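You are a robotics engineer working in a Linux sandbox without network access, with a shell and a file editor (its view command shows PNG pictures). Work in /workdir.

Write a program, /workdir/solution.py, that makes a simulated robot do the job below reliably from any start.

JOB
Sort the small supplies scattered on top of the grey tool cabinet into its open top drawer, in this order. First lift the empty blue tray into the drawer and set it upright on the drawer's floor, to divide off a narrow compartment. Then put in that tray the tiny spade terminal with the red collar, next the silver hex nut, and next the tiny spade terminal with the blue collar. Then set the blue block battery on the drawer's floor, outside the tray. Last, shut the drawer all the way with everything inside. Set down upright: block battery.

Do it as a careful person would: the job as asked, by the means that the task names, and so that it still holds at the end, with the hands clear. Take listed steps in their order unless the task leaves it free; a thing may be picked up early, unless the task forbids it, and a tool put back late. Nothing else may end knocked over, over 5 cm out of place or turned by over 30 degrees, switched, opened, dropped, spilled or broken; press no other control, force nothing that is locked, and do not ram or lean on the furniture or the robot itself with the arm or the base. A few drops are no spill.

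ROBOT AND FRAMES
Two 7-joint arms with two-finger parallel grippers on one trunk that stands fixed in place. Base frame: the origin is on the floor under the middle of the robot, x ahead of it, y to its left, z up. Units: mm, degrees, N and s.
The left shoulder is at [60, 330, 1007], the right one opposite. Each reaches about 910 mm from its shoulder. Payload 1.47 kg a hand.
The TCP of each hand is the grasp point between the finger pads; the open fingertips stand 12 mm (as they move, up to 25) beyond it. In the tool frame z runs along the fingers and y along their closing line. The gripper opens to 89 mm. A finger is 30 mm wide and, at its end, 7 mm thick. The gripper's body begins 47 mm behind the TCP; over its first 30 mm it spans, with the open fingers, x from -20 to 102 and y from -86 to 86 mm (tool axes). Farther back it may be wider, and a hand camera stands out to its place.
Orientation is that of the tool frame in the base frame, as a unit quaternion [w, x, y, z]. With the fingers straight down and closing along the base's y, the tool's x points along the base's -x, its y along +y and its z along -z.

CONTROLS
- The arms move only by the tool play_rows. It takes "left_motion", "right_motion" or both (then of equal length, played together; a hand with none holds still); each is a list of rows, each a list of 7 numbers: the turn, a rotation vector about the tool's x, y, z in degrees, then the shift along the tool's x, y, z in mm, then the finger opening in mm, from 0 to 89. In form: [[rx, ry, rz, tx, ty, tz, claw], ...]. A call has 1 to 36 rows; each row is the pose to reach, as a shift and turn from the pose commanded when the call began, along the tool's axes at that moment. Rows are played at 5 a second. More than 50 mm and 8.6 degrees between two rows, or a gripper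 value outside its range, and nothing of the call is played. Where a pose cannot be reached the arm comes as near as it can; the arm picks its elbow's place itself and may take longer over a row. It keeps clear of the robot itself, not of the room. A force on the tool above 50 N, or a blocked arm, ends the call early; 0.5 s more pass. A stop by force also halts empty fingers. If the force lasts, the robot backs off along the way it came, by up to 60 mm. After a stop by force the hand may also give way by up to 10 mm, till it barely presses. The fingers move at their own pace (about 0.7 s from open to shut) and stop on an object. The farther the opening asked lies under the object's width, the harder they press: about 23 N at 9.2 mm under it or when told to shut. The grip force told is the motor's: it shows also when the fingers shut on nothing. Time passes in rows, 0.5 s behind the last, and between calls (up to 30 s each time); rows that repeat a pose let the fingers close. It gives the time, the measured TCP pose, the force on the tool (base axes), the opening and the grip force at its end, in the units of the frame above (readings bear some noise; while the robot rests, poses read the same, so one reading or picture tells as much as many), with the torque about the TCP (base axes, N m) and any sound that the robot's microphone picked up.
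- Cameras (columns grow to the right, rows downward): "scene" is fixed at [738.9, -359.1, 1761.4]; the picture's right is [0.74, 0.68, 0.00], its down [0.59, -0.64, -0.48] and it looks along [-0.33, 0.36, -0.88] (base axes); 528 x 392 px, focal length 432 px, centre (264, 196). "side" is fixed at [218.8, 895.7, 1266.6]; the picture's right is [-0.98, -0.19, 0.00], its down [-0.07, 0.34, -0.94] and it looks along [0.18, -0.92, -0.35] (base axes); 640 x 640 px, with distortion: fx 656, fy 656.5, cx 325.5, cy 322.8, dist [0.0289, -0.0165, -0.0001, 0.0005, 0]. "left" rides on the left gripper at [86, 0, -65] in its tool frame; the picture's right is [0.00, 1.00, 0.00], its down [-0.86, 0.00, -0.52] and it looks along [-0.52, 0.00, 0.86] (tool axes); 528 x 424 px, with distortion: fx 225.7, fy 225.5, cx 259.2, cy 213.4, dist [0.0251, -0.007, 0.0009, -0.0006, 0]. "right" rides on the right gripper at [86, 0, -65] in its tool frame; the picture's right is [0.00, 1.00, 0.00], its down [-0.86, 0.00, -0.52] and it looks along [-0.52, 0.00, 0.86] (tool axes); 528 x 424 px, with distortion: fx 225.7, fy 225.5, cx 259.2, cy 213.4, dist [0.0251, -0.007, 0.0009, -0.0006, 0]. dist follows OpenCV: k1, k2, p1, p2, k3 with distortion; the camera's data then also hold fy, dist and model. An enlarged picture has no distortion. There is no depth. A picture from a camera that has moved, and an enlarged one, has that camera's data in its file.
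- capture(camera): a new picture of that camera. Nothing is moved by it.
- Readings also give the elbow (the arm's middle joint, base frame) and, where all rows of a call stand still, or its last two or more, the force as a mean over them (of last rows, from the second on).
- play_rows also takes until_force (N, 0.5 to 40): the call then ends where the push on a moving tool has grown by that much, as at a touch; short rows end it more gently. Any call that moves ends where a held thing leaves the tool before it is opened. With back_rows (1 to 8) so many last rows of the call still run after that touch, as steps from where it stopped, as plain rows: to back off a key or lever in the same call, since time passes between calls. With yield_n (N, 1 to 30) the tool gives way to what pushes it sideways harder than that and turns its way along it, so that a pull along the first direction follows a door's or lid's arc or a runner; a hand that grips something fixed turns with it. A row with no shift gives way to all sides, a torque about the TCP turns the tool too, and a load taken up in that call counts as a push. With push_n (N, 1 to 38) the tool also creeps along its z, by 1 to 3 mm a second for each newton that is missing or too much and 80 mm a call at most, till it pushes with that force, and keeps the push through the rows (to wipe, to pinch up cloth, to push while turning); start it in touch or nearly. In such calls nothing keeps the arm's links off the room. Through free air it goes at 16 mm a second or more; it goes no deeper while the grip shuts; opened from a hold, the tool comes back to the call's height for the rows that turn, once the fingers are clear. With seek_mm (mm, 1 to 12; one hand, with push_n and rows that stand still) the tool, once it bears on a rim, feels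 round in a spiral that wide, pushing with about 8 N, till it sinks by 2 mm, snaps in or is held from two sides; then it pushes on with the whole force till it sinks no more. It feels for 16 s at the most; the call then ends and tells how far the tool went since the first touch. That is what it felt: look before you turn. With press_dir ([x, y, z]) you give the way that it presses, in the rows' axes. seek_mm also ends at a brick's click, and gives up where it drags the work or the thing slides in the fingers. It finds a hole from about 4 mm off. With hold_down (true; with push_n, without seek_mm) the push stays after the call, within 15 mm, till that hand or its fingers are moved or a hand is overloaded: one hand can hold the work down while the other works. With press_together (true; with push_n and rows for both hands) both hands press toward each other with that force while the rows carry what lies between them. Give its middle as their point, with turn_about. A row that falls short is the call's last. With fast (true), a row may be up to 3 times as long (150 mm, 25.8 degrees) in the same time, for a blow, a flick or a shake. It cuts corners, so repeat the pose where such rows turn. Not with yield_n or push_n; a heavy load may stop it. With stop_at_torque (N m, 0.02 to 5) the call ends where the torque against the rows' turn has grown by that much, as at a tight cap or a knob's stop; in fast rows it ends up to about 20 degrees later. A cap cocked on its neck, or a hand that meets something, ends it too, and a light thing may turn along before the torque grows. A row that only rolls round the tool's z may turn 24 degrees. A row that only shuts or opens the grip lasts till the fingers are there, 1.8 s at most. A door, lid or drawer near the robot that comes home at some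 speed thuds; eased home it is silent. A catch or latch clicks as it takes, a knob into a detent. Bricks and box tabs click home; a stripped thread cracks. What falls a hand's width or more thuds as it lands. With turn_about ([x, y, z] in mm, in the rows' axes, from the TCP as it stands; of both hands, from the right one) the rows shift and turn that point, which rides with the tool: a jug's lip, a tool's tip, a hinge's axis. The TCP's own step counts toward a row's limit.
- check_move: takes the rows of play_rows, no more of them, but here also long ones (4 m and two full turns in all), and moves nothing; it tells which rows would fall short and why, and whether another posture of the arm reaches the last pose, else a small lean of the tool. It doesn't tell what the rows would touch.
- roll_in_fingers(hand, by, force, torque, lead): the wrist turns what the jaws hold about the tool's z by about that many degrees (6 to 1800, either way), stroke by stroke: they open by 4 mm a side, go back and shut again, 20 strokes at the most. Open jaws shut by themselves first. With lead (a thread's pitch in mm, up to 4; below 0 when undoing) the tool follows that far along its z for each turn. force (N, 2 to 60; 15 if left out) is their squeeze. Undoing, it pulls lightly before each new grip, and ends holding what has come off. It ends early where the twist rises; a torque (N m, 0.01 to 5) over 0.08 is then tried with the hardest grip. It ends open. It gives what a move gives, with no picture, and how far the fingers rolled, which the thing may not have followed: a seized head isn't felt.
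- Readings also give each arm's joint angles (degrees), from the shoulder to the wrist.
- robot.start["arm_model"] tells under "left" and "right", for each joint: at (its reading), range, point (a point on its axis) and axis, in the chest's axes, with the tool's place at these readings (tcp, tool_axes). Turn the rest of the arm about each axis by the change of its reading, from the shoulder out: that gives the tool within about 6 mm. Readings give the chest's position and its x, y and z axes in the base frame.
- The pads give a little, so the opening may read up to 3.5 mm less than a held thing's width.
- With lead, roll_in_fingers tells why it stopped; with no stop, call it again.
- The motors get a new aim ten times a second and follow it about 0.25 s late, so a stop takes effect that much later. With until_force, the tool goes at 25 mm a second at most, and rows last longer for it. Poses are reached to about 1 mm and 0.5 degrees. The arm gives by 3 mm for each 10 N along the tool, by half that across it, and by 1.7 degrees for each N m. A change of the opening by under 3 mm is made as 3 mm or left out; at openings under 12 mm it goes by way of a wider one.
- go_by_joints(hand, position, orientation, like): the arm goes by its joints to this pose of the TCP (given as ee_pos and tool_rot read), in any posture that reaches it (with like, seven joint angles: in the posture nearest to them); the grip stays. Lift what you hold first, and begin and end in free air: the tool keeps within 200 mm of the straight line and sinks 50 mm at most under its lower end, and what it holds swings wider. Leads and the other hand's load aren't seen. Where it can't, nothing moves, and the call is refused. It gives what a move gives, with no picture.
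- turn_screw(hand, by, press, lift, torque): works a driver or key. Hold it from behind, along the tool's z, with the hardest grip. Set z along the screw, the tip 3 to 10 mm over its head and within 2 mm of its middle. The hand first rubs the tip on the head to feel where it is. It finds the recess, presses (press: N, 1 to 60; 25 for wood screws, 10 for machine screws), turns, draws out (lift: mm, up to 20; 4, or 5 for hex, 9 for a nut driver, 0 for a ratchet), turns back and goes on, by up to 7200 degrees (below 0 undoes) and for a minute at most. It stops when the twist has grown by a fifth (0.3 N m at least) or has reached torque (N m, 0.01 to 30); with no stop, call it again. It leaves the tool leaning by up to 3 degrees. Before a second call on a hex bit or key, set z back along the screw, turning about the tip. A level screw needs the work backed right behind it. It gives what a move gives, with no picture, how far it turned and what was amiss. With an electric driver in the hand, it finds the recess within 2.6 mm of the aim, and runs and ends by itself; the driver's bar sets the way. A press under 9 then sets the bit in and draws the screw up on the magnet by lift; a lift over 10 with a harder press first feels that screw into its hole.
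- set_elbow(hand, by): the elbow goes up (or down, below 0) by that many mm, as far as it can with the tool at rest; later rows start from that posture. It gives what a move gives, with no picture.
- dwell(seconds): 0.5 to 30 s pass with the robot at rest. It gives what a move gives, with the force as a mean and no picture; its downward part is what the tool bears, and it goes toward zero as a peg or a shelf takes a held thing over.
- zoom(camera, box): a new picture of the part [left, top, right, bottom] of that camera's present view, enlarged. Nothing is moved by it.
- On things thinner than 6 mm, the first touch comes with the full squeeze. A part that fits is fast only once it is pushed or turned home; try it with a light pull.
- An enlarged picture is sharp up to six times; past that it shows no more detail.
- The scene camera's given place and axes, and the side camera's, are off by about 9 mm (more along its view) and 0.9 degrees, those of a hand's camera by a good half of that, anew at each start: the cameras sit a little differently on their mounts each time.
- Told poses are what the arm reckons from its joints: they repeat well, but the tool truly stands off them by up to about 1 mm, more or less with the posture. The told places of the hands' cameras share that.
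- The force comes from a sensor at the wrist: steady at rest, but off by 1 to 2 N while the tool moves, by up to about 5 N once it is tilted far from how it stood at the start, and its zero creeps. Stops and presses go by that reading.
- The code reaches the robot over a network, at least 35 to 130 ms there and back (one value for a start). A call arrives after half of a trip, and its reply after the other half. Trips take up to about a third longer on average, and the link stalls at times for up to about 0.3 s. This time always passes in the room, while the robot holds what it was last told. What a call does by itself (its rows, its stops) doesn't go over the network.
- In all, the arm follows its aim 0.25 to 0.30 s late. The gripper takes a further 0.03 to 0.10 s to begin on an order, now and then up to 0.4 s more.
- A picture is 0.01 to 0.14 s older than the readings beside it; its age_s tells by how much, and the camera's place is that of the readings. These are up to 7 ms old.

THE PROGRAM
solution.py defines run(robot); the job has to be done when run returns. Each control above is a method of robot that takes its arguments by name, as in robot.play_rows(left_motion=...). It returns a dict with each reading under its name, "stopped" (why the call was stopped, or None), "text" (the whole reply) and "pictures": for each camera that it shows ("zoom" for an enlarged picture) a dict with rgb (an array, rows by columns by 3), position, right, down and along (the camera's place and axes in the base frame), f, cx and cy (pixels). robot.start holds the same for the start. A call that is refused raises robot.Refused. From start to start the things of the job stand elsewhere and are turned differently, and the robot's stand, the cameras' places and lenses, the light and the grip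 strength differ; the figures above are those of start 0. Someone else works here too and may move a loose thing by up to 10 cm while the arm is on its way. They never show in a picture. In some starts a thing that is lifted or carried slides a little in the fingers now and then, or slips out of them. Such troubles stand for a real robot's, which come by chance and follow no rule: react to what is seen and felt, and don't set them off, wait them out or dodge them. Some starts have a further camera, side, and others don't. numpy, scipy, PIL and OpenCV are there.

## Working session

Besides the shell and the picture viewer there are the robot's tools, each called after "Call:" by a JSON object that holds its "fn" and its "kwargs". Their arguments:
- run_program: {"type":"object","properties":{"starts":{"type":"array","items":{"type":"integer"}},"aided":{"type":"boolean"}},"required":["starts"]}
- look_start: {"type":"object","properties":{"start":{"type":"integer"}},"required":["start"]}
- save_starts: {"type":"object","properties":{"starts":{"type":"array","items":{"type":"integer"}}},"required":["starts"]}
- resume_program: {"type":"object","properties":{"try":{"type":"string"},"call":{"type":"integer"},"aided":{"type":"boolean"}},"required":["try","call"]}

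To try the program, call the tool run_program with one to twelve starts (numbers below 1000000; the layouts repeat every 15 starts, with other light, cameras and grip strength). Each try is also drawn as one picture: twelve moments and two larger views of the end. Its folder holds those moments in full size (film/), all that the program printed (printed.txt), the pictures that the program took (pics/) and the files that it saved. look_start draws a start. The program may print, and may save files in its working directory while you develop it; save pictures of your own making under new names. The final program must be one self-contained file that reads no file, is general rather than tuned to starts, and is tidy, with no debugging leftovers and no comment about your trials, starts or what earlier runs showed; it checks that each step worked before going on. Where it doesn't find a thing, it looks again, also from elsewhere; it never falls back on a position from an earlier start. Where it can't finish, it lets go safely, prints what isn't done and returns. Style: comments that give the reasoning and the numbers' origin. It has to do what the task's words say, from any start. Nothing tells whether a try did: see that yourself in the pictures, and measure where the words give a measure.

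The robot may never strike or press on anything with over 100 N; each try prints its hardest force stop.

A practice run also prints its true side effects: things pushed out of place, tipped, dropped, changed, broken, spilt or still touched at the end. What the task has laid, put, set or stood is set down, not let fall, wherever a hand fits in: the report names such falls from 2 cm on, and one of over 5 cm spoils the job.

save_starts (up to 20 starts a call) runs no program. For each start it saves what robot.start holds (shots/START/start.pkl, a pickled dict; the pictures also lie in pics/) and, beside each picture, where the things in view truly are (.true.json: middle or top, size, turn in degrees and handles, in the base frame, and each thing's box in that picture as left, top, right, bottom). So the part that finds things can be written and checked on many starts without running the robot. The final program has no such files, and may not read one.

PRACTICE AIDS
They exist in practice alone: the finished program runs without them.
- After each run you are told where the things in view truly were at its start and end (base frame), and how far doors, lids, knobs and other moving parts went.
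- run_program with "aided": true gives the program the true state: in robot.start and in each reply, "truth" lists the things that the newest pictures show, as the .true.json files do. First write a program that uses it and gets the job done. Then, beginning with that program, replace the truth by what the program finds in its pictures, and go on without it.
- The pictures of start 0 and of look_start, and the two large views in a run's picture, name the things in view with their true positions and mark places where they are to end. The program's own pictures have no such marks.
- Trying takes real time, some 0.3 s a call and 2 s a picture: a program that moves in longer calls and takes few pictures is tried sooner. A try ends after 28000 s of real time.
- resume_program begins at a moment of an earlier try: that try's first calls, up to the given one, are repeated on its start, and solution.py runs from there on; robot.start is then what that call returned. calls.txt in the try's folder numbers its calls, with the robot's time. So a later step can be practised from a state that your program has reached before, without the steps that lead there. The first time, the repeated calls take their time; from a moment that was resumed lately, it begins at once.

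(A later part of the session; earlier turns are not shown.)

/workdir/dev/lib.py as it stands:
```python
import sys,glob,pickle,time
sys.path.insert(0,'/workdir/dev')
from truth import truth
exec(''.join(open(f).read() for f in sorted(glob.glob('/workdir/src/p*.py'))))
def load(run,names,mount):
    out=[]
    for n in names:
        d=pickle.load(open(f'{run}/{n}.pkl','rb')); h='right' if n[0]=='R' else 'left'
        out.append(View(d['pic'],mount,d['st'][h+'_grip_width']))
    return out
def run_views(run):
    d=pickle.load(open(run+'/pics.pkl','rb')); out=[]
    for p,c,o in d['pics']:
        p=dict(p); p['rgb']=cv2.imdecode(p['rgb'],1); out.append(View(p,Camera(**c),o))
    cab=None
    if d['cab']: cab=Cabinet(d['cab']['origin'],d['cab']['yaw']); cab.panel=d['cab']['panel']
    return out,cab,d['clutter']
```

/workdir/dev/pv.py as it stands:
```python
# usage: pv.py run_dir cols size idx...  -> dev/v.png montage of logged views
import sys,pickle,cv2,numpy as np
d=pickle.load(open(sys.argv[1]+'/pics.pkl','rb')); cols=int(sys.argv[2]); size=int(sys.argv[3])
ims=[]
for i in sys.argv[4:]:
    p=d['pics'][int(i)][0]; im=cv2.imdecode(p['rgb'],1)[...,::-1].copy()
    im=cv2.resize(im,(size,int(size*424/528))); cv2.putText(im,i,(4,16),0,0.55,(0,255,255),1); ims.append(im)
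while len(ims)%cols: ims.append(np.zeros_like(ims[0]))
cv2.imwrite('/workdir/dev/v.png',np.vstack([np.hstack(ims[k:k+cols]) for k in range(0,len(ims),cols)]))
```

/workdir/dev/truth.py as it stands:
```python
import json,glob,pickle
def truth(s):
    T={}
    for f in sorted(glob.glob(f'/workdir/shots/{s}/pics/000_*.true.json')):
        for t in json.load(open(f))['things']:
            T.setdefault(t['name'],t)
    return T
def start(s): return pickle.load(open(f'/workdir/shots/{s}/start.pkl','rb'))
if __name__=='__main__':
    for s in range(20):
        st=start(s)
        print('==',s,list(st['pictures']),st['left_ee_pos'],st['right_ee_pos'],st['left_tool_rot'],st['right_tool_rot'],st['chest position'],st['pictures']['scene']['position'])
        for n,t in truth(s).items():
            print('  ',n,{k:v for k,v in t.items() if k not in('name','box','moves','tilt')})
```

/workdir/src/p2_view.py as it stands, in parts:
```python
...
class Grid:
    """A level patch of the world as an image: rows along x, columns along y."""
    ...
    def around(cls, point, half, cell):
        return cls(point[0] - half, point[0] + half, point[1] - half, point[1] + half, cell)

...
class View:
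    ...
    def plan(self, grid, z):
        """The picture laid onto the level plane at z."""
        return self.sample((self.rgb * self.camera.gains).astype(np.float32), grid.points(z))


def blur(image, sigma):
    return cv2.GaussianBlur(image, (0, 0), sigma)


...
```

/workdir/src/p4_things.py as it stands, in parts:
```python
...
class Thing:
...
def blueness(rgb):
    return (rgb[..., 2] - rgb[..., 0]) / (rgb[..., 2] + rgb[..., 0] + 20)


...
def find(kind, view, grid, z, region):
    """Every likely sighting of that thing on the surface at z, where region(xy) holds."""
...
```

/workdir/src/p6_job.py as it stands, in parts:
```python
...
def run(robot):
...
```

Call:
{"fn": "run_program", "kwargs": {"starts": [15,19,20], "aided": true}}

```text
start 15: the program ran to its end; ended at 380 s after 188 calls; force stops 0; side effects: none; picture: runs/009_start15/film.png
truly, at the start (base frame, mm): small parts tray middle [645.0, -172.0, 971.0], turned -86.0 degrees; top tool cabinet drawer inside top [431.0, 60.0, 799.0], turned -90.0 degrees; red spade terminal middle [691.0, -38.0, 962.0], turned -138.0 degrees; hex nut middle [541.0, -165.0, 962.0], turned -175.0 degrees; blue spade terminal middle [566.0, 22.0, 962.0], turned -131.0 degrees; block battery middle [446.0, -210.0, 984.0], turned 25.0 degrees; top tool cabinet drawer middle [331.0, 60.0, 841.0], slid to 200.0 (shut 0.0, open 375.0); kitchen scale tare button middle [626.0, 75.0, 979.0], slid to -0.0 (shut 0.0, open 2.0); hex key set middle [370.0, 115.0, 813.0], turned -72.0 degrees; kitchen scale middle [710.0, 133.0, 969.0], turned -88.0 degrees; tape measure middle [334.0, 273.0, 832.0], turned -105.0 degrees; marker pen middle [321.0, -73.0, 808.0], turned -109.0 degrees
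truly, at the end (base frame, mm): small parts tray middle [483.0, 41.0, 810.0], turned 90.0 degrees; red spade terminal middle [477.0, 30.0, 805.0], turned 180.0 degrees; hex nut middle [494.0, 61.0, 805.0], turned -179.0 degrees; blue spade terminal middle [495.0, 5.0, 805.0], turned -90.0 degrees; block battery middle [516.0, 198.0, 823.0], turned 90.0 degrees; top tool cabinet drawer middle [531.0, 60.0, 841.0], slid to -0.0 (shut 0.0, open 375.0); alcohol bottle cap middle [600.0, 560.0, 968.0], turned -110.0 degrees
truly, parts that move: top tool cabinet drawer slides from 0 (shut) to 375 (open) mm: 200 at the start, -0 to 200 on the way, -0 at the end; kitchen scale tare button slides from 0 (shut) to 2 (open) mm: -0 at the start, -0 to -0 on the way, -0 at the end; second tool cabinet drawer slides from 0 (shut) to 375 (open) mm: 0 at the start, 0 to 0 on the way, 0 at the end; third tool cabinet drawer slides from 0 (shut) to 375 (open) mm: 0 at the start, 0 to 0 on the way, 0 at the end
tray: it is no longer where it was seen
tray: it is no longer where it was seen

start 19: the program ran to its end; ended at 396 s after 205 calls; force stops 0; side effects: none; picture: runs/009_start19/film.png
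truly, at the start (base frame, mm): small parts tray middle [587.0, 6.0, 971.0], turned 9.0 degrees; top tool cabinet drawer inside top [431.0, 10.0, 799.0], turned -90.0 degrees; red spade terminal middle [515.0, 289.0, 962.0], turned 17.0 degrees; hex nut middle [456.0, -9.0, 962.0], turned -123.0 degrees; blue spade terminal middle [569.0, -99.0, 962.0], turned 10.0 degrees; block battery middle [699.0, -106.0, 984.0], turned 41.0 degrees; top tool cabinet drawer middle [331.0, 10.0, 841.0], slid to 200.0 (shut 0.0, open 375.0); kitchen scale tare button middle [578.0, 152.0, 979.0], slid to -0.0 (shut 0.0, open 2.0); marker pen middle [321.0, -123.0, 808.0], turned -109.0 degrees
truly, at the end (base frame, mm): small parts tray middle [488.0, 6.0, 810.0], turned -91.0 degrees; red spade terminal middle [497.0, -7.0, 805.0], turned -2.0 degrees; hex nut middle [496.0, 28.0, 805.0], turned -155.0 degrees; blue spade terminal middle [501.0, 57.0, 805.0], turned -90.0 degrees; block battery middle [513.0, 150.0, 823.0], turned 90.0 degrees; top tool cabinet drawer middle [531.0, 10.0, 841.0], slid to -0.0 (shut 0.0, open 375.0); alcohol bottle cap middle [600.0, 510.0, 968.0], turned -110.0 degrees; kitchen scale tare button middle [578.0, 152.0, 979.0], slid to -0.0 (shut 0.0, open 2.0); alcohol bottle middle [600.0, 510.0, 916.0], turned -110.0 degrees; kitchen scale middle [662.0, 210.0, 969.0], turned -88.0 degrees
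truly, parts that move: top tool cabinet drawer slides from 0 (shut) to 375 (open) mm: 200 at the start, -0 to 200 on the way, -0 at the end; kitchen scale tare button slides from 0 (shut) to 2 (open) mm: -0 at the start, -0 to -0 on the way, -0 at the end; second tool cabinet drawer slides from 0 (shut) to 375 (open) mm: 0 at the start, 0 to 0 on the way, 0 at the end; third tool cabinet drawer slides from 0 (shut) to 375 (open) mm: 0 at the start, 0 to 0 on the way, 0 at the end
blue terminal: the hand met something on its way down

start 20: the program ran to its end; ended at 367 s after 166 calls; force stops 0; side effects: none; picture: runs/009_start20/film.png
truly, at the start (base frame, mm): small parts tray middle [635.0, -85.0, 971.0], turned 73.0 degrees; top tool cabinet drawer inside top [431.0, 60.0, 799.0], turned -90.0 degrees; red spade terminal middle [500.0, 148.0, 962.0], turned -100.0 degrees; hex nut middle [603.0, -194.0, 962.0], turned -29.0 degrees; blue spade terminal middle [528.0, -56.0, 962.0], turned 109.0 degrees; block battery middle [471.0, -185.0, 984.0], turned 48.0 degrees; top tool cabinet drawer middle [331.0, 60.0, 841.0], slid to 200.0 (shut 0.0, open 375.0); kitchen scale tare button middle [626.0, 43.0, 979.0], slid to -0.0 (shut 0.0, open 2.0); hex key set middle [370.0, 115.0, 813.0], turned -72.0 degrees; kitchen scale middle [710.0, 101.0, 969.0], turned -88.0 degrees; tape measure middle [334.0, 273.0, 832.0], turned -105.0 degrees; marker pen middle [321.0, -73.0, 808.0], turned -109.0 degrees; flat screwdriver middle [533.0, -53.0, 814.0], turned -70.0 degrees
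truly, at the end (base frame, mm): small parts tray middle [487.0, 65.0, 810.0], turned -90.0 degrees; red spade terminal middle [496.0, 34.0, 805.0], turned 0.0 degrees; hex nut middle [492.0, 94.0, 805.0], turned -45.0 degrees; blue spade terminal middle [491.0, 65.0, 805.0], turned 0.0 degrees; block battery middle [519.0, 205.0, 823.0], turned 180.0 degrees; top tool cabinet drawer middle [531.0, 60.0, 841.0], slid to -0.0 (shut 0.0, open 375.0)
truly, parts that move: top tool cabinet drawer slides from 0 (shut) to 375 (open) mm: 200 at the start, -0 to 200 on the way, -0 at the end; kitchen scale tare button slides from 0 (shut) to 2 (open) mm: -0 at the start, -0 to -0 on the way, -0 at the end; second tool cabinet drawer slides from 0 (shut) to 375 (open) mm: 0 at the start, 0 to 0 on the way, 0 at the end; third tool cabinet drawer slides from 0 (shut) to 375 (open) mm: 0 at the start, 0 to 0 on the way, 0 at the end
```

```bash
cd /workdir && grep -E 'sight \[tray|view 1[0-9] ' runs/009_start15/log.txt | head -24 | cut -c1-170; echo; tail -12 runs/009_start15/log.txt | cut -c1-260; echo; grep -B12 -A6 'met something' runs/009_start19/log.txt | grep -v '^  view' | cut -c1-220 | head -40
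```

```text
  view 10 (425, 528) f340 [ 645. -172. 1170.]
  > sight [tray right view9 Thing(645.1,-172.6 z960 yaw-86 s0.52 h22) 15] -> Thing(645.2,-173.0 z960 yaw-86 s0.85 h22) 0.1s
  view 11 (424, 528) f226 [ 596.  -90. 1105.]
  view 12 (425, 528) f250 [ 596.  -90. 1105.]
  > sight [tray right view11 Thing(645.2,-173.0 z960 yaw-86 s0.85 h22) 8] -> None 0.0s
  view 13 (424, 528) f226 [ 646. -173. 1170.]
  view 14 (425, 528) f340 [ 646. -173. 1170.]
  > sight [tray right view13 Thing(645.2,-173.0 z960 yaw-86 s0.85 h22) 15] -> None 0.1s
  view 15 (425, 528) f230 [ 646. -173. 1170.]
  > sight [tray right view13 Thing(645.2,-173.0 z960 yaw-86 s0.85 h22) 120] -> Thing(687.4,-127.2 z960 yaw-87 s0.84 h22) 0.2s
  view 16 (424, 528) f226 [ 688. -127. 1169.]
  view 17 (425, 528) f332 [ 688. -126. 1169.]
  > sight [tray right view16 Thing(687.4,-127.2 z960 yaw-87 s0.84 h22) 15] -> Thing(687.7,-127.1 z960 yaw-87 s0.87 h22) 0.1s
  view 18 (424, 528) f226 [ 639.  -44. 1104.]
  view 19 (425, 528) f248 [ 639.  -44. 1104.]
  > sight [tray right view18 Thing(687.7,-127.1 z960 yaw-87 s0.87 h22) 8] -> Thing(688.1,-127.4 z960 yaw-87 s0.51 h22) 0.1s
  > sight [tray right view20 Thing(687.7,-127.1 z960 yaw-87 s0.87 h22) 8] -> None 0.0s
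  > sight [tray right view22 Thing(687.7,-127.1 z960 yaw-87 s0.87 h22) 15] -> Thing(687.7,-126.9 z960 yaw-87 s0.80 h22) 0.1s
  > sight [tray right view24 Thing(687.7,-126.9 z960 yaw-87 s0.80 h22) 8] -> Thing(687.7,-126.7 z960 yaw-87 s0.43 h22) 0.1s
  > sight [tray right view26 Thing(687.7,-126.9 z960 yaw-87 s0.80 h22) 8] -> Thing(688.2,-125.0 z960 yaw-87 s0.04 h22) 0.1s
  > sight [tray left view28 Thing(282.6,45.7 z799 yaw90 s0.00 h22) 15] -> Thing(282.9,45.4 z799 yaw89 s0.75 h22) 0.1s

178 t346.2 l 11  [425.3, 395.9, 1296.5] F [-0.1, 0.0, 0.3] w 88.3 0.1 q3 -5 q4 62 q7 -0 ey 338 
179 t350.0 l 16  [153.3, 60.8, 1055.5] F [0.0, 0.2, 0.6] w 5.9 0.0 q3 33 q4 134 q7 43 ey 369 
180 t355.4 l 24 uf4.0 [153.3, 61.4, 936.8] F [-0.1, 0.2, 0.2] w 5.9 0.0 q3 42 q4 152 q7 41 ey 371 
181 t363.2 l 36 uf25.0 [326.6, 61.7, 936.6] F [-5.3, 0.4, 0.3] w 5.9 0.1 q3 41 q4 138 q7 32 ey 297 
182 t364.3 l 2 uf25.0 [338.8, 61.6, 936.7] F [-4.5, 0.5, 1.0] w 5.9 0.3 q3 41 q4 136 q7 32 ey 296 
183 t368.0 l 18 uf18.0 [361.1, 61.5, 938.8] F [-3.5, -0.1, 1.1] w 5.6 0.1 q3 41 q4 133 q7 33 ey 294 TOUCH heard: click
184 t369.4 l 4  [346.2, 61.7, 938.4] F [-0.1, 0.2, 0.2] w 5.9 0.1 q3 41 q4 135 q7 33 ey 295 
185 t371.4 l 7  [346.9, 61.4, 1055.7] F [0.0, -0.1, 0.3] w 5.9 0.0 q3 36 q4 120 q7 32 ey 300 
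186 t375.6 l 18  [326.1, 102.5, 1059.8] F [-0.7, 0.3, 0.2] w 88.7 0.0 q3 -3 q4 143 q7 -75 ey 398 
  view 56 (424, 528) f226 [ 327.   61. 1160.]
188 t380.1 l 19  [425.3, 391.7, 1298.2] F [0.0, 0.2, 0.1] w 88.7 0.0 q3 -3 q4 61 q7 0 ey 337 
END min elbow y -374.0 cab (array([410.6,  61.7]), np.float64(-0.0007131290501793616), np.float64(-184.0)) [array([ 0.5, -0. ,  0.3,  2.5, -0.2, -1.1]), array([-0.1, -0.5,  0.2, -5. ,  0.4,  3.2])]

  > pick_up [blue terminal Thing(568.6,-98.7 z960 yaw-170 s0.93 h5) view40] -> None 0.3s
128 t225.1 r 4  [568.5, -99.2, 1055.3] F [-1.0, -0.5, 0.1] w 7.6 27.5 q3 -0 q4 82 q7 14 ey -275 
     held [-0.4 -0.3 23.3] thought [-0.4 -0.3 23.1] yaw 10.0 tilt 3 [568.0, -99.0, 1032.0]
  > plan_setting [right] -> [Pose(295.3,50.6,827.8 y90 p0 r0) Thing(295.0,50.2 z802 yaw90 s0.00 h5)] 0.7s
129 t229.1 r 14  [294.9, 50.3, 1053.8] F [-0.6, 0.0, 0.5] w 7.6 27.7 q3 18 q4 110 q7 -33 ey -308 
     held [-0.3  0.  22.8] thought [-0.4 -0.3 23.1] yaw 90.0 tilt 3 [295.0, 50.0, 1031.0]
130 t236.9 r 36 uf4.0 [295.4, 51.2, 874.1] F [-0.8, 0.2, 0.0] w 7.2 28.0 q3 19 q4 130 q7 -31 ey -275 
     held [-0.2  0.5 23.1] thought [-0.4 -0.3 23.1] yaw 90.0 tilt 3 [296.0, 51.0, 851.0]
131 t239.1 r 7 uf4.0 [295.5, 50.5, 845.7] F [-0.7, 0.1, 0.8] w 7.2 27.6 q3 19 q4 132 q7 -30 ey -265 TOUCH
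     held [-0.5 -0.6 22.7] thought [-0.4 -0.3 23.1] yaw 90.0 tilt 3 [295.0, 50.0, 823.0]
132 t240.2 r 2 uf4.0 [295.1, 51.3, 845.0] F [-1.0, -0.1, 0.1] w 7.2 27.5 q3 19 q4 132 q7 -30 ey -264 TOUCH
     held [-0.4 -0.1 23. ] thought [-0.4 -0.3 23.1] yaw 90.0 tilt 3 [295.0, 51.0, 822.0]
  ! set_down [right] Mishap('the hand met something on its way down')
133 t243.0 r 11  [296.2, 51.6, 1054.8] F [-0.6, -0.2, -0.1] w 7.2 27.8 q3 19 q4 109 q7 -34 ey -305 
     held [-0.5 -0.  22.8] thought [-0.4 -0.3 23.1] yaw 90.0 tilt 3 [296.0, 51.0, 1032.0]
134 t246.4 r 14  [568.8, -99.8, 1055.9] F [-0.8, 0.4, 0.3] w 7.2 27.4 q3 3 q4 82 q7 14 ey -278 
     held [-0.9  0.1 22.9] thought [-0.4 -0.3 23.1] yaw 10.0 tilt 3 [568.0, -100.0, 1033.0]
135 t249.4 r 12 uf4.0 [568.2, -98.5, 998.0] F [-0.5, 0.1, 0.4] w 7.2 27.8 q3 3 q4 92 q7 15 ey -278 
     held [-0.3  0.5 23. ] thought [-0.4 -0.3 23.1] yaw 10.0 tilt 3 [568.0, -99.0, 975.0]
```

```bash
cd /workdir && for s in 15 19 20; do grep -E 'plan_grasp|plan_setting|END' runs/009_start$s/log.txt | sed -E 's/Thing\([^)]*\)//; s/view[0-9]+//' | cut -c1-170; done; grep -c . runs/009_start20/log.txt; grep 'held' runs/009_start20/log.txt | head -30 | cut -c1-140
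```

```text
  > plan_grasp [tray right  ] -> Grasp(Pose(601.8,-176.0,991.3 y94 p0 r0) o22 c0.8) 0.2s
  > plan_grasp [tray right  ] -> Grasp(Pose(644.3,-129.6,991.3 y93 p0 r0) o22 c0.7) 0.1s
  > plan_grasp [tray right  ] -> Grasp(Pose(644.3,-129.4,991.3 y-87 p0 r0) o22 c1.1) 0.1s
  > plan_setting [right] -> [Pose(326.1,45.7,830.3 y90 p0 r0) ] 0.8s
  > plan_grasp [red terminal right  ] -> Grasp(Pose(700.5,-30.3,987.8 y42 p10 r0) o21 c7.7) 0.2s
  > plan_setting [right] -> [Pose(292.7,35.3,827.8 y-0 p0 r0) ] 1.1s
  > plan_grasp [nut right  ] -> Grasp(Pose(541.4,-166.1,985.5 y15 p0 r0) o25 c0.0) 0.3s
  > plan_setting [right] -> [Pose(293.0,65.5,827.8 y-0 p0 r0) ] 0.8s
  > plan_grasp [blue terminal left  ] -> Grasp(Pose(566.1,21.7,985.6 y49 p0 r0) o21 c0.8) 0.2s
  > plan_setting [left] -> [Pose(295.1,4.3,827.8 y90 p0 r0) ] 0.6s
  > plan_grasp [battery right  ] -> Grasp(Pose(446.1,-210.6,1001.0 y24 p0 r0) o42 c7.9) 0.1s
  > plan_setting [right] -> [Pose(316.6,197.7,840.0 y90 p0 r0) ] 0.7s
END min elbow y -374.0 cab (array([410.6,  61.7]), np.float64(-0.0007131290501793616), np.float64(-184.0)) [array([ 0.5, -0. ,  0.3,  2.5, -0.2, -1.1]), array([-0.1, -0.5
  > plan_grasp [tray left  ] -> Grasp(Pose(580.0,50.7,991.3 y9 p0 r0) o22 c0.4) 0.1s
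  > plan_setting [left] -> [Pose(326.4,14.4,830.3 y-90 p0 r0) ] 0.9s
  > plan_grasp [red terminal left  ] -> Grasp(Pose(514.4,290.1,985.6 y17 p0 r0) o21 c0.2) 0.2s
  > plan_setting [left] -> [Pose(292.8,0.1,827.9 y0 p0 r0) ] 1.1s
  > plan_grasp [nut right  ] -> Grasp(Pose(455.9,-8.8,985.5 y30 p0 r0) o25 c0.1) 0.3s
  > plan_setting [right] -> [Pose(291.5,30.3,827.8 y0 p0 r0) ] 0.9s
  > plan_grasp [blue terminal right  ] -> Grasp(Pose(568.6,-98.7,985.6 y10 p0 r0) o21 c0.1) 0.2s
  > plan_setting [right] -> [Pose(295.3,50.6,827.8 y90 p0 r0) ] 0.7s
  > plan_grasp [blue terminal right  ] -> Grasp(Pose(568.1,-98.4,985.6 y10 p0 r0) o21 c0.1) 0.2s
  > plan_setting [right] -> [Pose(297.2,49.1,830.4 y-90 p-12 r0) ] 0.7s
  > plan_grasp [battery right  ] -> Grasp(Pose(697.7,-106.9,1002.4 y41 p6 r0) o42 c6.7) 0.1s
  > plan_setting [right] -> [Pose(312.7,148.9,841.4 y90 p6 r0) ] 0.7s
END min elbow y -395.9 cab (array([409.9,  14.6]), np.float64(0.12043468434134197), np.float64(-185.0)) [array([-0.6,  0.4, -0.1, -5.2, -5.6, -3.1]), array([-0.3, -0.1,  
  > plan_grasp [tray right  ] -> Grasp(Pose(592.8,-72.3,991.3 y73 p0 r0) o22 c0.5) 0.1s
  > plan_setting [right] -> [Pose(329.6,55.7,830.3 y-90 p0 r0) ] 0.8s
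  > plan_grasp [red terminal left  ] -> Grasp(Pose(499.6,148.6,985.6 y-99 p0 r0) o21 c0.8) 0.2s
  > plan_setting [left] -> [Pose(294.2,24.8,827.9 y0 p0 r0) ] 1.1s
  > plan_grasp [nut right  ] -> Grasp(Pose(602.2,-193.9,985.5 y15 p0 r0) o25 c0.0) 0.3s
  > plan_setting [right] -> [Pose(291.5,86.6,827.8 y0 p0 r0) ] 0.8s
  > plan_grasp [blue terminal right  ] -> Grasp(Pose(528.0,-56.3,985.6 y109 p0 r0) o21 c0.8) 0.2s
  > plan_setting [right] -> [Pose(292.1,60.2,827.8 y0 p0 r0) ] 0.7s
  > plan_grasp [battery right  ] -> Grasp(Pose(470.0,-184.8,999.8 y-42 p0 r0) o50 c5.6) 0.1s
  > plan_setting [right] -> [Pose(318.0,203.7,838.8 y90 p0 r0) ] 0.7s
END min elbow y -354.9 cab (array([410.1,  63.8]), np.float64(0.0477504396040604), np.float64(-184.0)) [array([-0.1,  0.1, -0.6, -2.5, -1.5, -0.8]), array([-0.1, -0. , -0
259
     held [ 0.2 43.9 19.7] thought [-0.  43.5 20.3] yaw 73.0 tilt 1 [635.0, -85.0, 1020.0]
     held [ 0.1 44.2 20.4] thought [-0.  43.5 20.3] yaw 73.0 tilt 1 [635.0, -85.0, 1035.0]
     held [ 0.3 43.2 19.9] thought [-0.  43.5 20.3] yaw -74.0 tilt 0 [317.0, 36.0, 1036.0]
     held [ 0.7 42.8 20.4] thought [-0.  43.5 20.3] yaw -90.0 tilt 0 [287.0, 55.0, 1034.0]
     held [ 0.5 42.7 20.9] thought [-0.  43.5 20.3] yaw -90.0 tilt 0 [287.0, 55.0, 856.0]
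     held [ 0.4 42.7 20.1] thought [-0.  43.5 20.3] yaw -90.0 tilt 0 [287.0, 55.0, 822.0]
     held [-0.1 43.  19.8] thought [-0.  43.5 20.3] yaw -90.0 tilt 0 [287.0, 56.0, 810.0]
     held [ 1.9 -0.6 22.9] thought [ 1.   0.2 23.1] yaw -98.0 tilt 3 [500.0, 147.0, 994.0]
     held [ 1.8 -0.5 23.1] thought [ 1.   0.2 23.1] yaw -98.0 tilt 3 [500.0, 147.0, 1032.0]
     held [ 2.  0. 23.] thought [ 1.   0.2 23.1] yaw 0.0 tilt 3 [296.0, 25.0, 1033.0]
     held [ 0.9  0.3 22.9] thought [ 1.   0.2 23.1] yaw 0.0 tilt 3 [295.0, 25.0, 856.0]
     held [ 1.3  0.  23. ] thought [ 1.   0.2 23.1] yaw 0.0 tilt 3 [295.0, 25.0, 817.0]
     held [ 2.  -0.5 22.8] thought [ 1.   0.2 23.1] yaw 0.0 tilt 3 [296.0, 25.0, 805.0]
     held [ 0.6  0.4 23. ] thought [-0.5  0.  23. ] yaw -30.0 tilt 0 [603.0, -194.0, 994.0]
     held [ 0.7  0.1 22.8] thought [-0.5  0.  23. ] yaw -30.0 tilt 0 [603.0, -194.0, 1032.0]
     held [ 1.1 -0.3 22.3] thought [-0.5  0.  23. ] yaw -44.0 tilt 0 [291.0, 86.0, 1033.0]
     held [ 0.7  0.3 22.1] thought [-0.5  0.  23. ] yaw -45.0 tilt 0 [292.0, 86.0, 857.0]
     held [ 0.4  0.  22.2] thought [-0.5  0.  23. ] yaw -45.0 tilt 0 [292.0, 86.0, 817.0]
     held [ 0.5  0.  22.4] thought [-0.5  0.  23. ] yaw -45.0 tilt 0 [292.0, 87.0, 805.0]
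     held [-1.6  0.  23. ] thought [-1.  -0.4 23.1] yaw 109.0 tilt 3 [528.0, -58.0, 994.0]
     held [-1.3  0.6 23.1] thought [-1.  -0.4 23.1] yaw 109.0 tilt 3 [529.0, -58.0, 1032.0]
     held [-1.2 -0.3 22.7] thought [-1.  -0.4 23.1] yaw 1.0 tilt 3 [290.0, 60.0, 1031.0]
     held [-1.  -0.2 23. ] thought [-1.  -0.4 23.1] yaw 0.0 tilt 3 [292.0, 60.0, 852.0]
     held [-1.  -0.  22.4] thought [-1.  -0.4 23.1] yaw 0.0 tilt 3 [291.0, 60.0, 817.0]
     held [-0.5 -0.6 22.6] thought [-1.  -0.4 23.1] yaw 0.0 tilt 3 [291.0, 61.0, 805.0]
     held [ 1.  -0.6 16.6] thought [ 0.   0.  17.3] yaw 49.0 tilt 0 [471.0, -185.0, 1038.0]
     held [ 0.1  0.1 16.8] thought [ 0.   0.  17.3] yaw 180.0 tilt 0 [320.0, 204.0, 1039.0]
     held [ 1.1  0.6 16. ] thought [ 0.   0.  17.3] yaw 180.0 tilt 0 [319.0, 205.0, 864.0]
     held [ 0.7  0.2 16.8] thought [ 0.   0.  17.3] yaw -180.0 tilt 0 [318.0, 204.0, 834.0]
     held [ 1.   0.9 16.6] thought [ 0.   0.  17.3] yaw 180.0 tilt 0 [319.0, 205.0, 823.0]
```

```bash
cd /workdir && python3 dev/pv.py runs/009_start15 4 400 19 20 21 27 && grep -E 'held|plan_setting|is_stowed' runs/009_start15/log.txt | awk '/plan_setting|is_stowed/{print prev; print} {prev=$0}' | cut -c1-170; grep is_stowed runs/009_start19/log.txt | cut -c1-120; cat > dev/t1.py <<'EOF'
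exec(open('/workdir/dev/lib.py').read())
V,cab,cl=run_views('runs/009_start15')
v=V[21]; xy=np.array([687.7,-127.1]); grid=Grid.around(xy,108,0.5)
rgb,seen=v.plan(grid,960); b=blueness(blur(rgb,1))
import builtins
fb=fit_box
def fit_box(*a):
    r=fb(*a); print(r, a[2].mean()); return r
print(find('tray',v,grid,960,lambda x:True))
im=np.hstack([rgb[...,::-1],np.dstack([(b>0.16)*255,(b>0.08)*255,(b>0.24)*255])*seen[...,None]]).clip(0,255).astype(np.uint8)
top=cv2.imread('dev/v.png'); pad=np.zeros((im.shape[0],top.shape[1],3),np.uint8); pad[:,:im.shape[1]]=im
cv2.imwrite('dev/v.png',np.vstack([top,pad]))
EOF
python3 dev/t1.py
```

```text
  > is_stowed [tray Thing(645.2,-173.0 z960 yaw-86 s0.85 h22)] -> False 0.0s
  > is_stowed [tray Thing(645.2,-173.0 z960 yaw-86 s0.85 h22)] -> False 0.0s
  > is_stowed [tray Thing(687.7,-127.1 z960 yaw-87 s0.87 h22)] -> False 0.0s
  > is_stowed [tray Thing(687.7,-127.1 z960 yaw-87 s0.87 h22)] -> False 0.0s
  > is_stowed [tray Thing(687.7,-126.9 z960 yaw-87 s0.80 h22)] -> False 0.0s
     held [ -0.9 -43.6  20.6] thought [  0.  -43.5  20.3] yaw -87.0 tilt 0 [688.0, -126.0, 1033.0]
  > plan_setting [right] -> [Pose(326.1,45.7,830.3 y90 p0 r0) Thing(282.6,45.7 z799 yaw90 s0.00 h22)] 0.8s
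     held [ -0.3 -43.5  20. ] thought [  0.  -43.5  20.3] yaw 90.0 tilt 0 [283.0, 46.0, 810.0]
  > is_stowed [tray Thing(282.9,45.4 z799 yaw89 s0.75 h22)] -> True 0.0s
  > is_stowed [tray Thing(282.9,45.4 z799 yaw89 s0.75 h22)] -> True 0.0s
  > is_stowed [red terminal Thing(691.3,-38.7 z960 yaw42 s0.99 h5)] -> False 0.0s
     held [-15.3  -0.3  23.1] thought [-15.9  -0.2  22.9] yaw -139.0 tilt 3 [678.0, -44.0, 1029.0]
  > plan_setting [right] -> [Pose(292.7,35.3,827.8 y-0 p0 r0) Thing(276.7,35.5 z802 yaw-0 s0.00 h5)] 1.1s
     held [-16.1  -0.1  22.5] thought [-15.9  -0.2  22.9] yaw 179.0 tilt 13 [277.0, 36.0, 807.0]
  > is_stowed [red terminal Thing(277.4,35.7 z802 yaw-0 s0.73 h5)] -> True 0.0s
  > is_stowed [red terminal Thing(277.4,35.7 z802 yaw-0 s0.73 h5)] -> True 0.0s
  > is_stowed [nut Thing(541.4,-166.1 z960 yaw0 s0.97 h5)] -> False 0.0s
     held [ 0.8 -0.2 22.5] thought [ 0.2  0.3 23. ] yaw -163.0 tilt 1 [542.0, -166.0, 1033.0]
  > plan_setting [right] -> [Pose(293.0,65.5,827.8 y-0 p0 r0) Thing(293.2,65.2 z802 yaw-0 s0.00 h5)] 0.8s
     held [ 0.5  0.5 22.1] thought [ 0.2  0.3 23. ] yaw -178.0 tilt 1 [294.0, 66.0, 806.0]
  > is_stowed [nut Thing(294.0,61.3 z802 yaw0 s0.38 h5)] -> True 0.0s
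  > is_stowed [nut Thing(294.0,61.3 z802 yaw0 s0.38 h5)] -> True 0.0s
  > is_stowed [blue terminal Thing(566.1,21.7 z960 yaw49 s1.00 h5)] -> False 0.0s
     held [ 0.8  0.2 22.9] thought [ 1.  -0.7 23.1] yaw -132.0 tilt 3 [567.0, 22.0, 1032.0]
  > plan_setting [left] -> [Pose(295.1,4.3,827.8 y90 p0 r0) Thing(294.3,5.2 z802 yaw90 s0.00 h5)] 0.6s
     held [ 0.7 -0.4 22.6] thought [ 1.  -0.7 23.1] yaw -90.0 tilt 3 [295.0, 5.0, 805.0]
  > is_stowed [blue terminal Thing(295.3,4.7 z802 yaw90 s0.83 h5)] -> True 0.0s
  > is_stowed [blue terminal Thing(295.3,4.7 z802 yaw90 s0.83 h5)] -> True 0.0s
  > is_stowed [battery Thing(446.1,-210.6 z960 yaw24 s0.85 h45)] -> False 0.0s
     held [-0.1 -0.5 17.2] thought [ 0.   0.  18.5] yaw 24.0 tilt 1 [446.0, -210.0, 1039.0]
  > plan_setting [right] -> [Pose(316.6,197.7,840.0 y90 p0 r0) Thing(316.6,197.7 z799 yaw90 s0.00 h45)] 0.7s
     held [ 0.3 -0.6 17.1] thought [ 0.   0.  18.5] yaw 90.0 tilt 1 [316.0, 198.0, 823.0]
  > is_stowed [battery Thing(316.6,197.7 z799 yaw89 s0.80 h45)] -> True 0.0s
  > is_stowed [tray Thing(587.2,7.8 z960 yaw9 s0.79 h22)] -> False 0.0s
  > is_stowed [tray Thing(282.9,14.2 z799 yaw90 s0.65 h22)] -> True 0.0s
  > is_stowed [red terminal Thing(514.4,290.1 z960 yaw-163 s0.85 h5)] -> False 0.0s
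  > is_stowed [red terminal Thing(292.4,-4.0 z802 yaw-180 s0.42 h5)] -> True 0.0s
  > is_stowed [nut Thing(455.9,-8.8 z960 yaw0 s0.67 h5)] -> False 0.0s
  > is_stowed [nut Thing(290.0,26.2 z802 yaw0 s0.26 h5)] -> True 0.0s
  > is_stowed [blue terminal Thing(568.6,-98.7 z960 yaw-170 s0.93 h5)] -> False 0.0s
  > is_stowed [blue terminal Thing(568.1,-98.4 z960 yaw-170 s0.93 h5)] -> False 0.0s
  > is_stowed [blue terminal Thing(300.4,57.7 z802 yaw90 s0.51 h5)] -> True 0.0s
  > is_stowed [battery Thing(698.8,-105.9 z960 yaw41 s0.82 h45)] -> False 0.0s
  > is_stowed [battery Thing(312.8,151.1 z799 yaw89 s0.67 h45)] -> True 0.0s
None 0.4016775396085741
None 0.46443514644351463
None 0.4673157162726008
[]
```

View /workdir/dev/v.png

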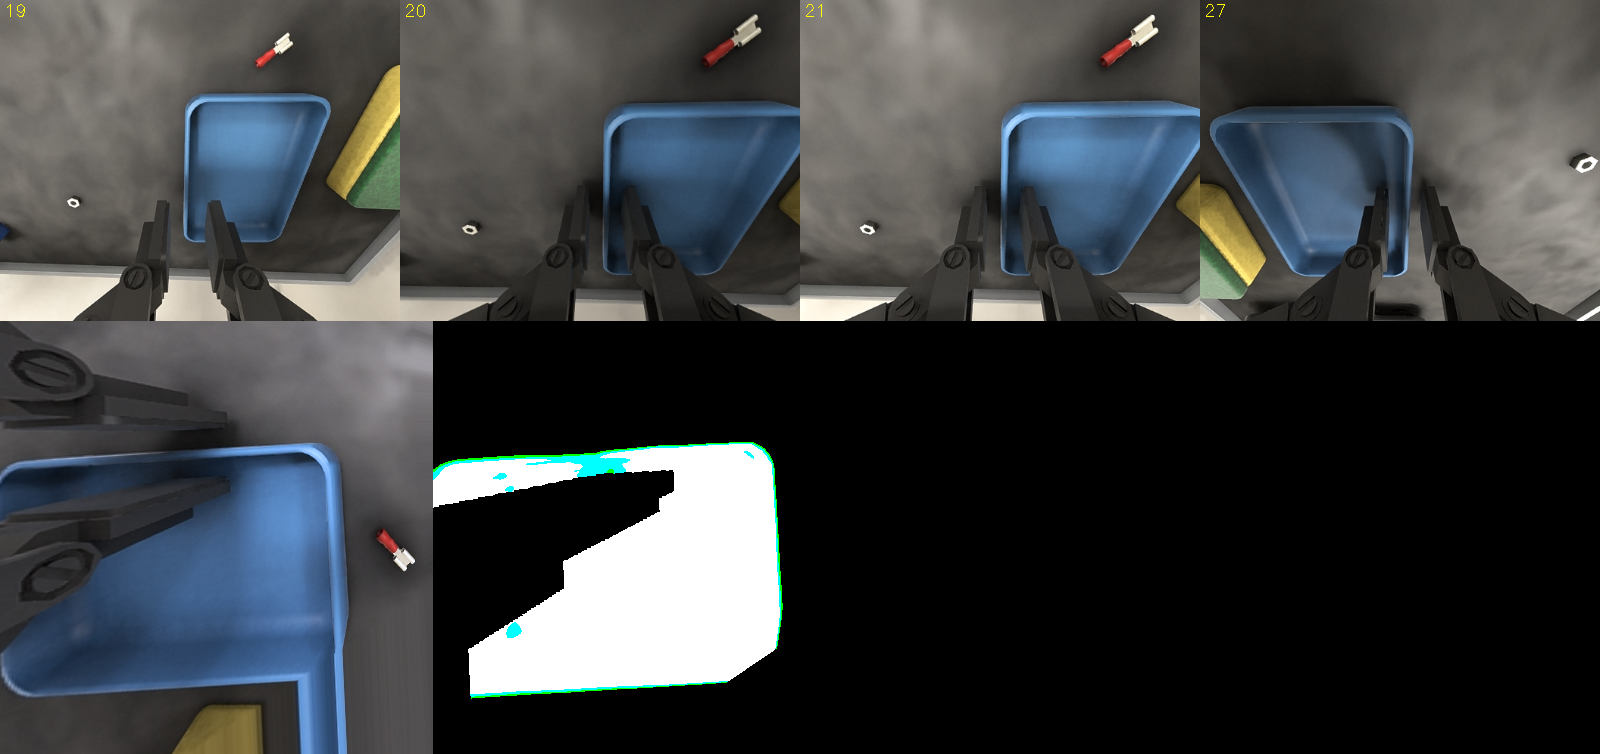

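```bash
cd /workdir && grep -B1 -E 'sight \[(red|nut|blue).*z802' runs/009_start19/log.txt runs/009_start15/log.txt runs/009_start20/log.txt | grep view | grep -v sight | awk '{print $1,$3}' | tr '\n' ' '; python3 - <<'EOF'
import re,subprocess,cv2,numpy as np
rows=[]
for s in (19,15,20):
    L=open(f'runs/009_start{s}/log.txt').read().split('\n')
    ids=[L[i-1].split()[1] for i,l in enumerate(L) if re.search(r'sight \[(red|nut|blue).*-> Thing.*z802',l)]
    subprocess.run(['python3','dev/pv.py',f'runs/009_start{s}','3','420',*ids[:3]]); rows.append(cv2.imread('dev/v.png'))
cv2.imwrite('dev/v.png',np.vstack(rows))
EOF
```

```text
runs/009_start19/log.txt- 22 runs/009_start19/log.txt- 28 runs/009_start19/log.txt- 29 runs/009_start19/log.txt- 31 runs/009_start19/log.txt- 37 runs/009_start19/log.txt- 39 runs/009_start19/log.txt- 49 runs/009_start19/log.txt- 50 runs/009_start19/log.txt- 52 runs/009_start15/log.txt- 35 runs/009_start15/log.txt- 41 runs/009_start15/log.txt- 47 runs/009_start20/log.txt- 22 runs/009_start20/log.txt- 28 runs/009_start20/log.txt- 34 
```

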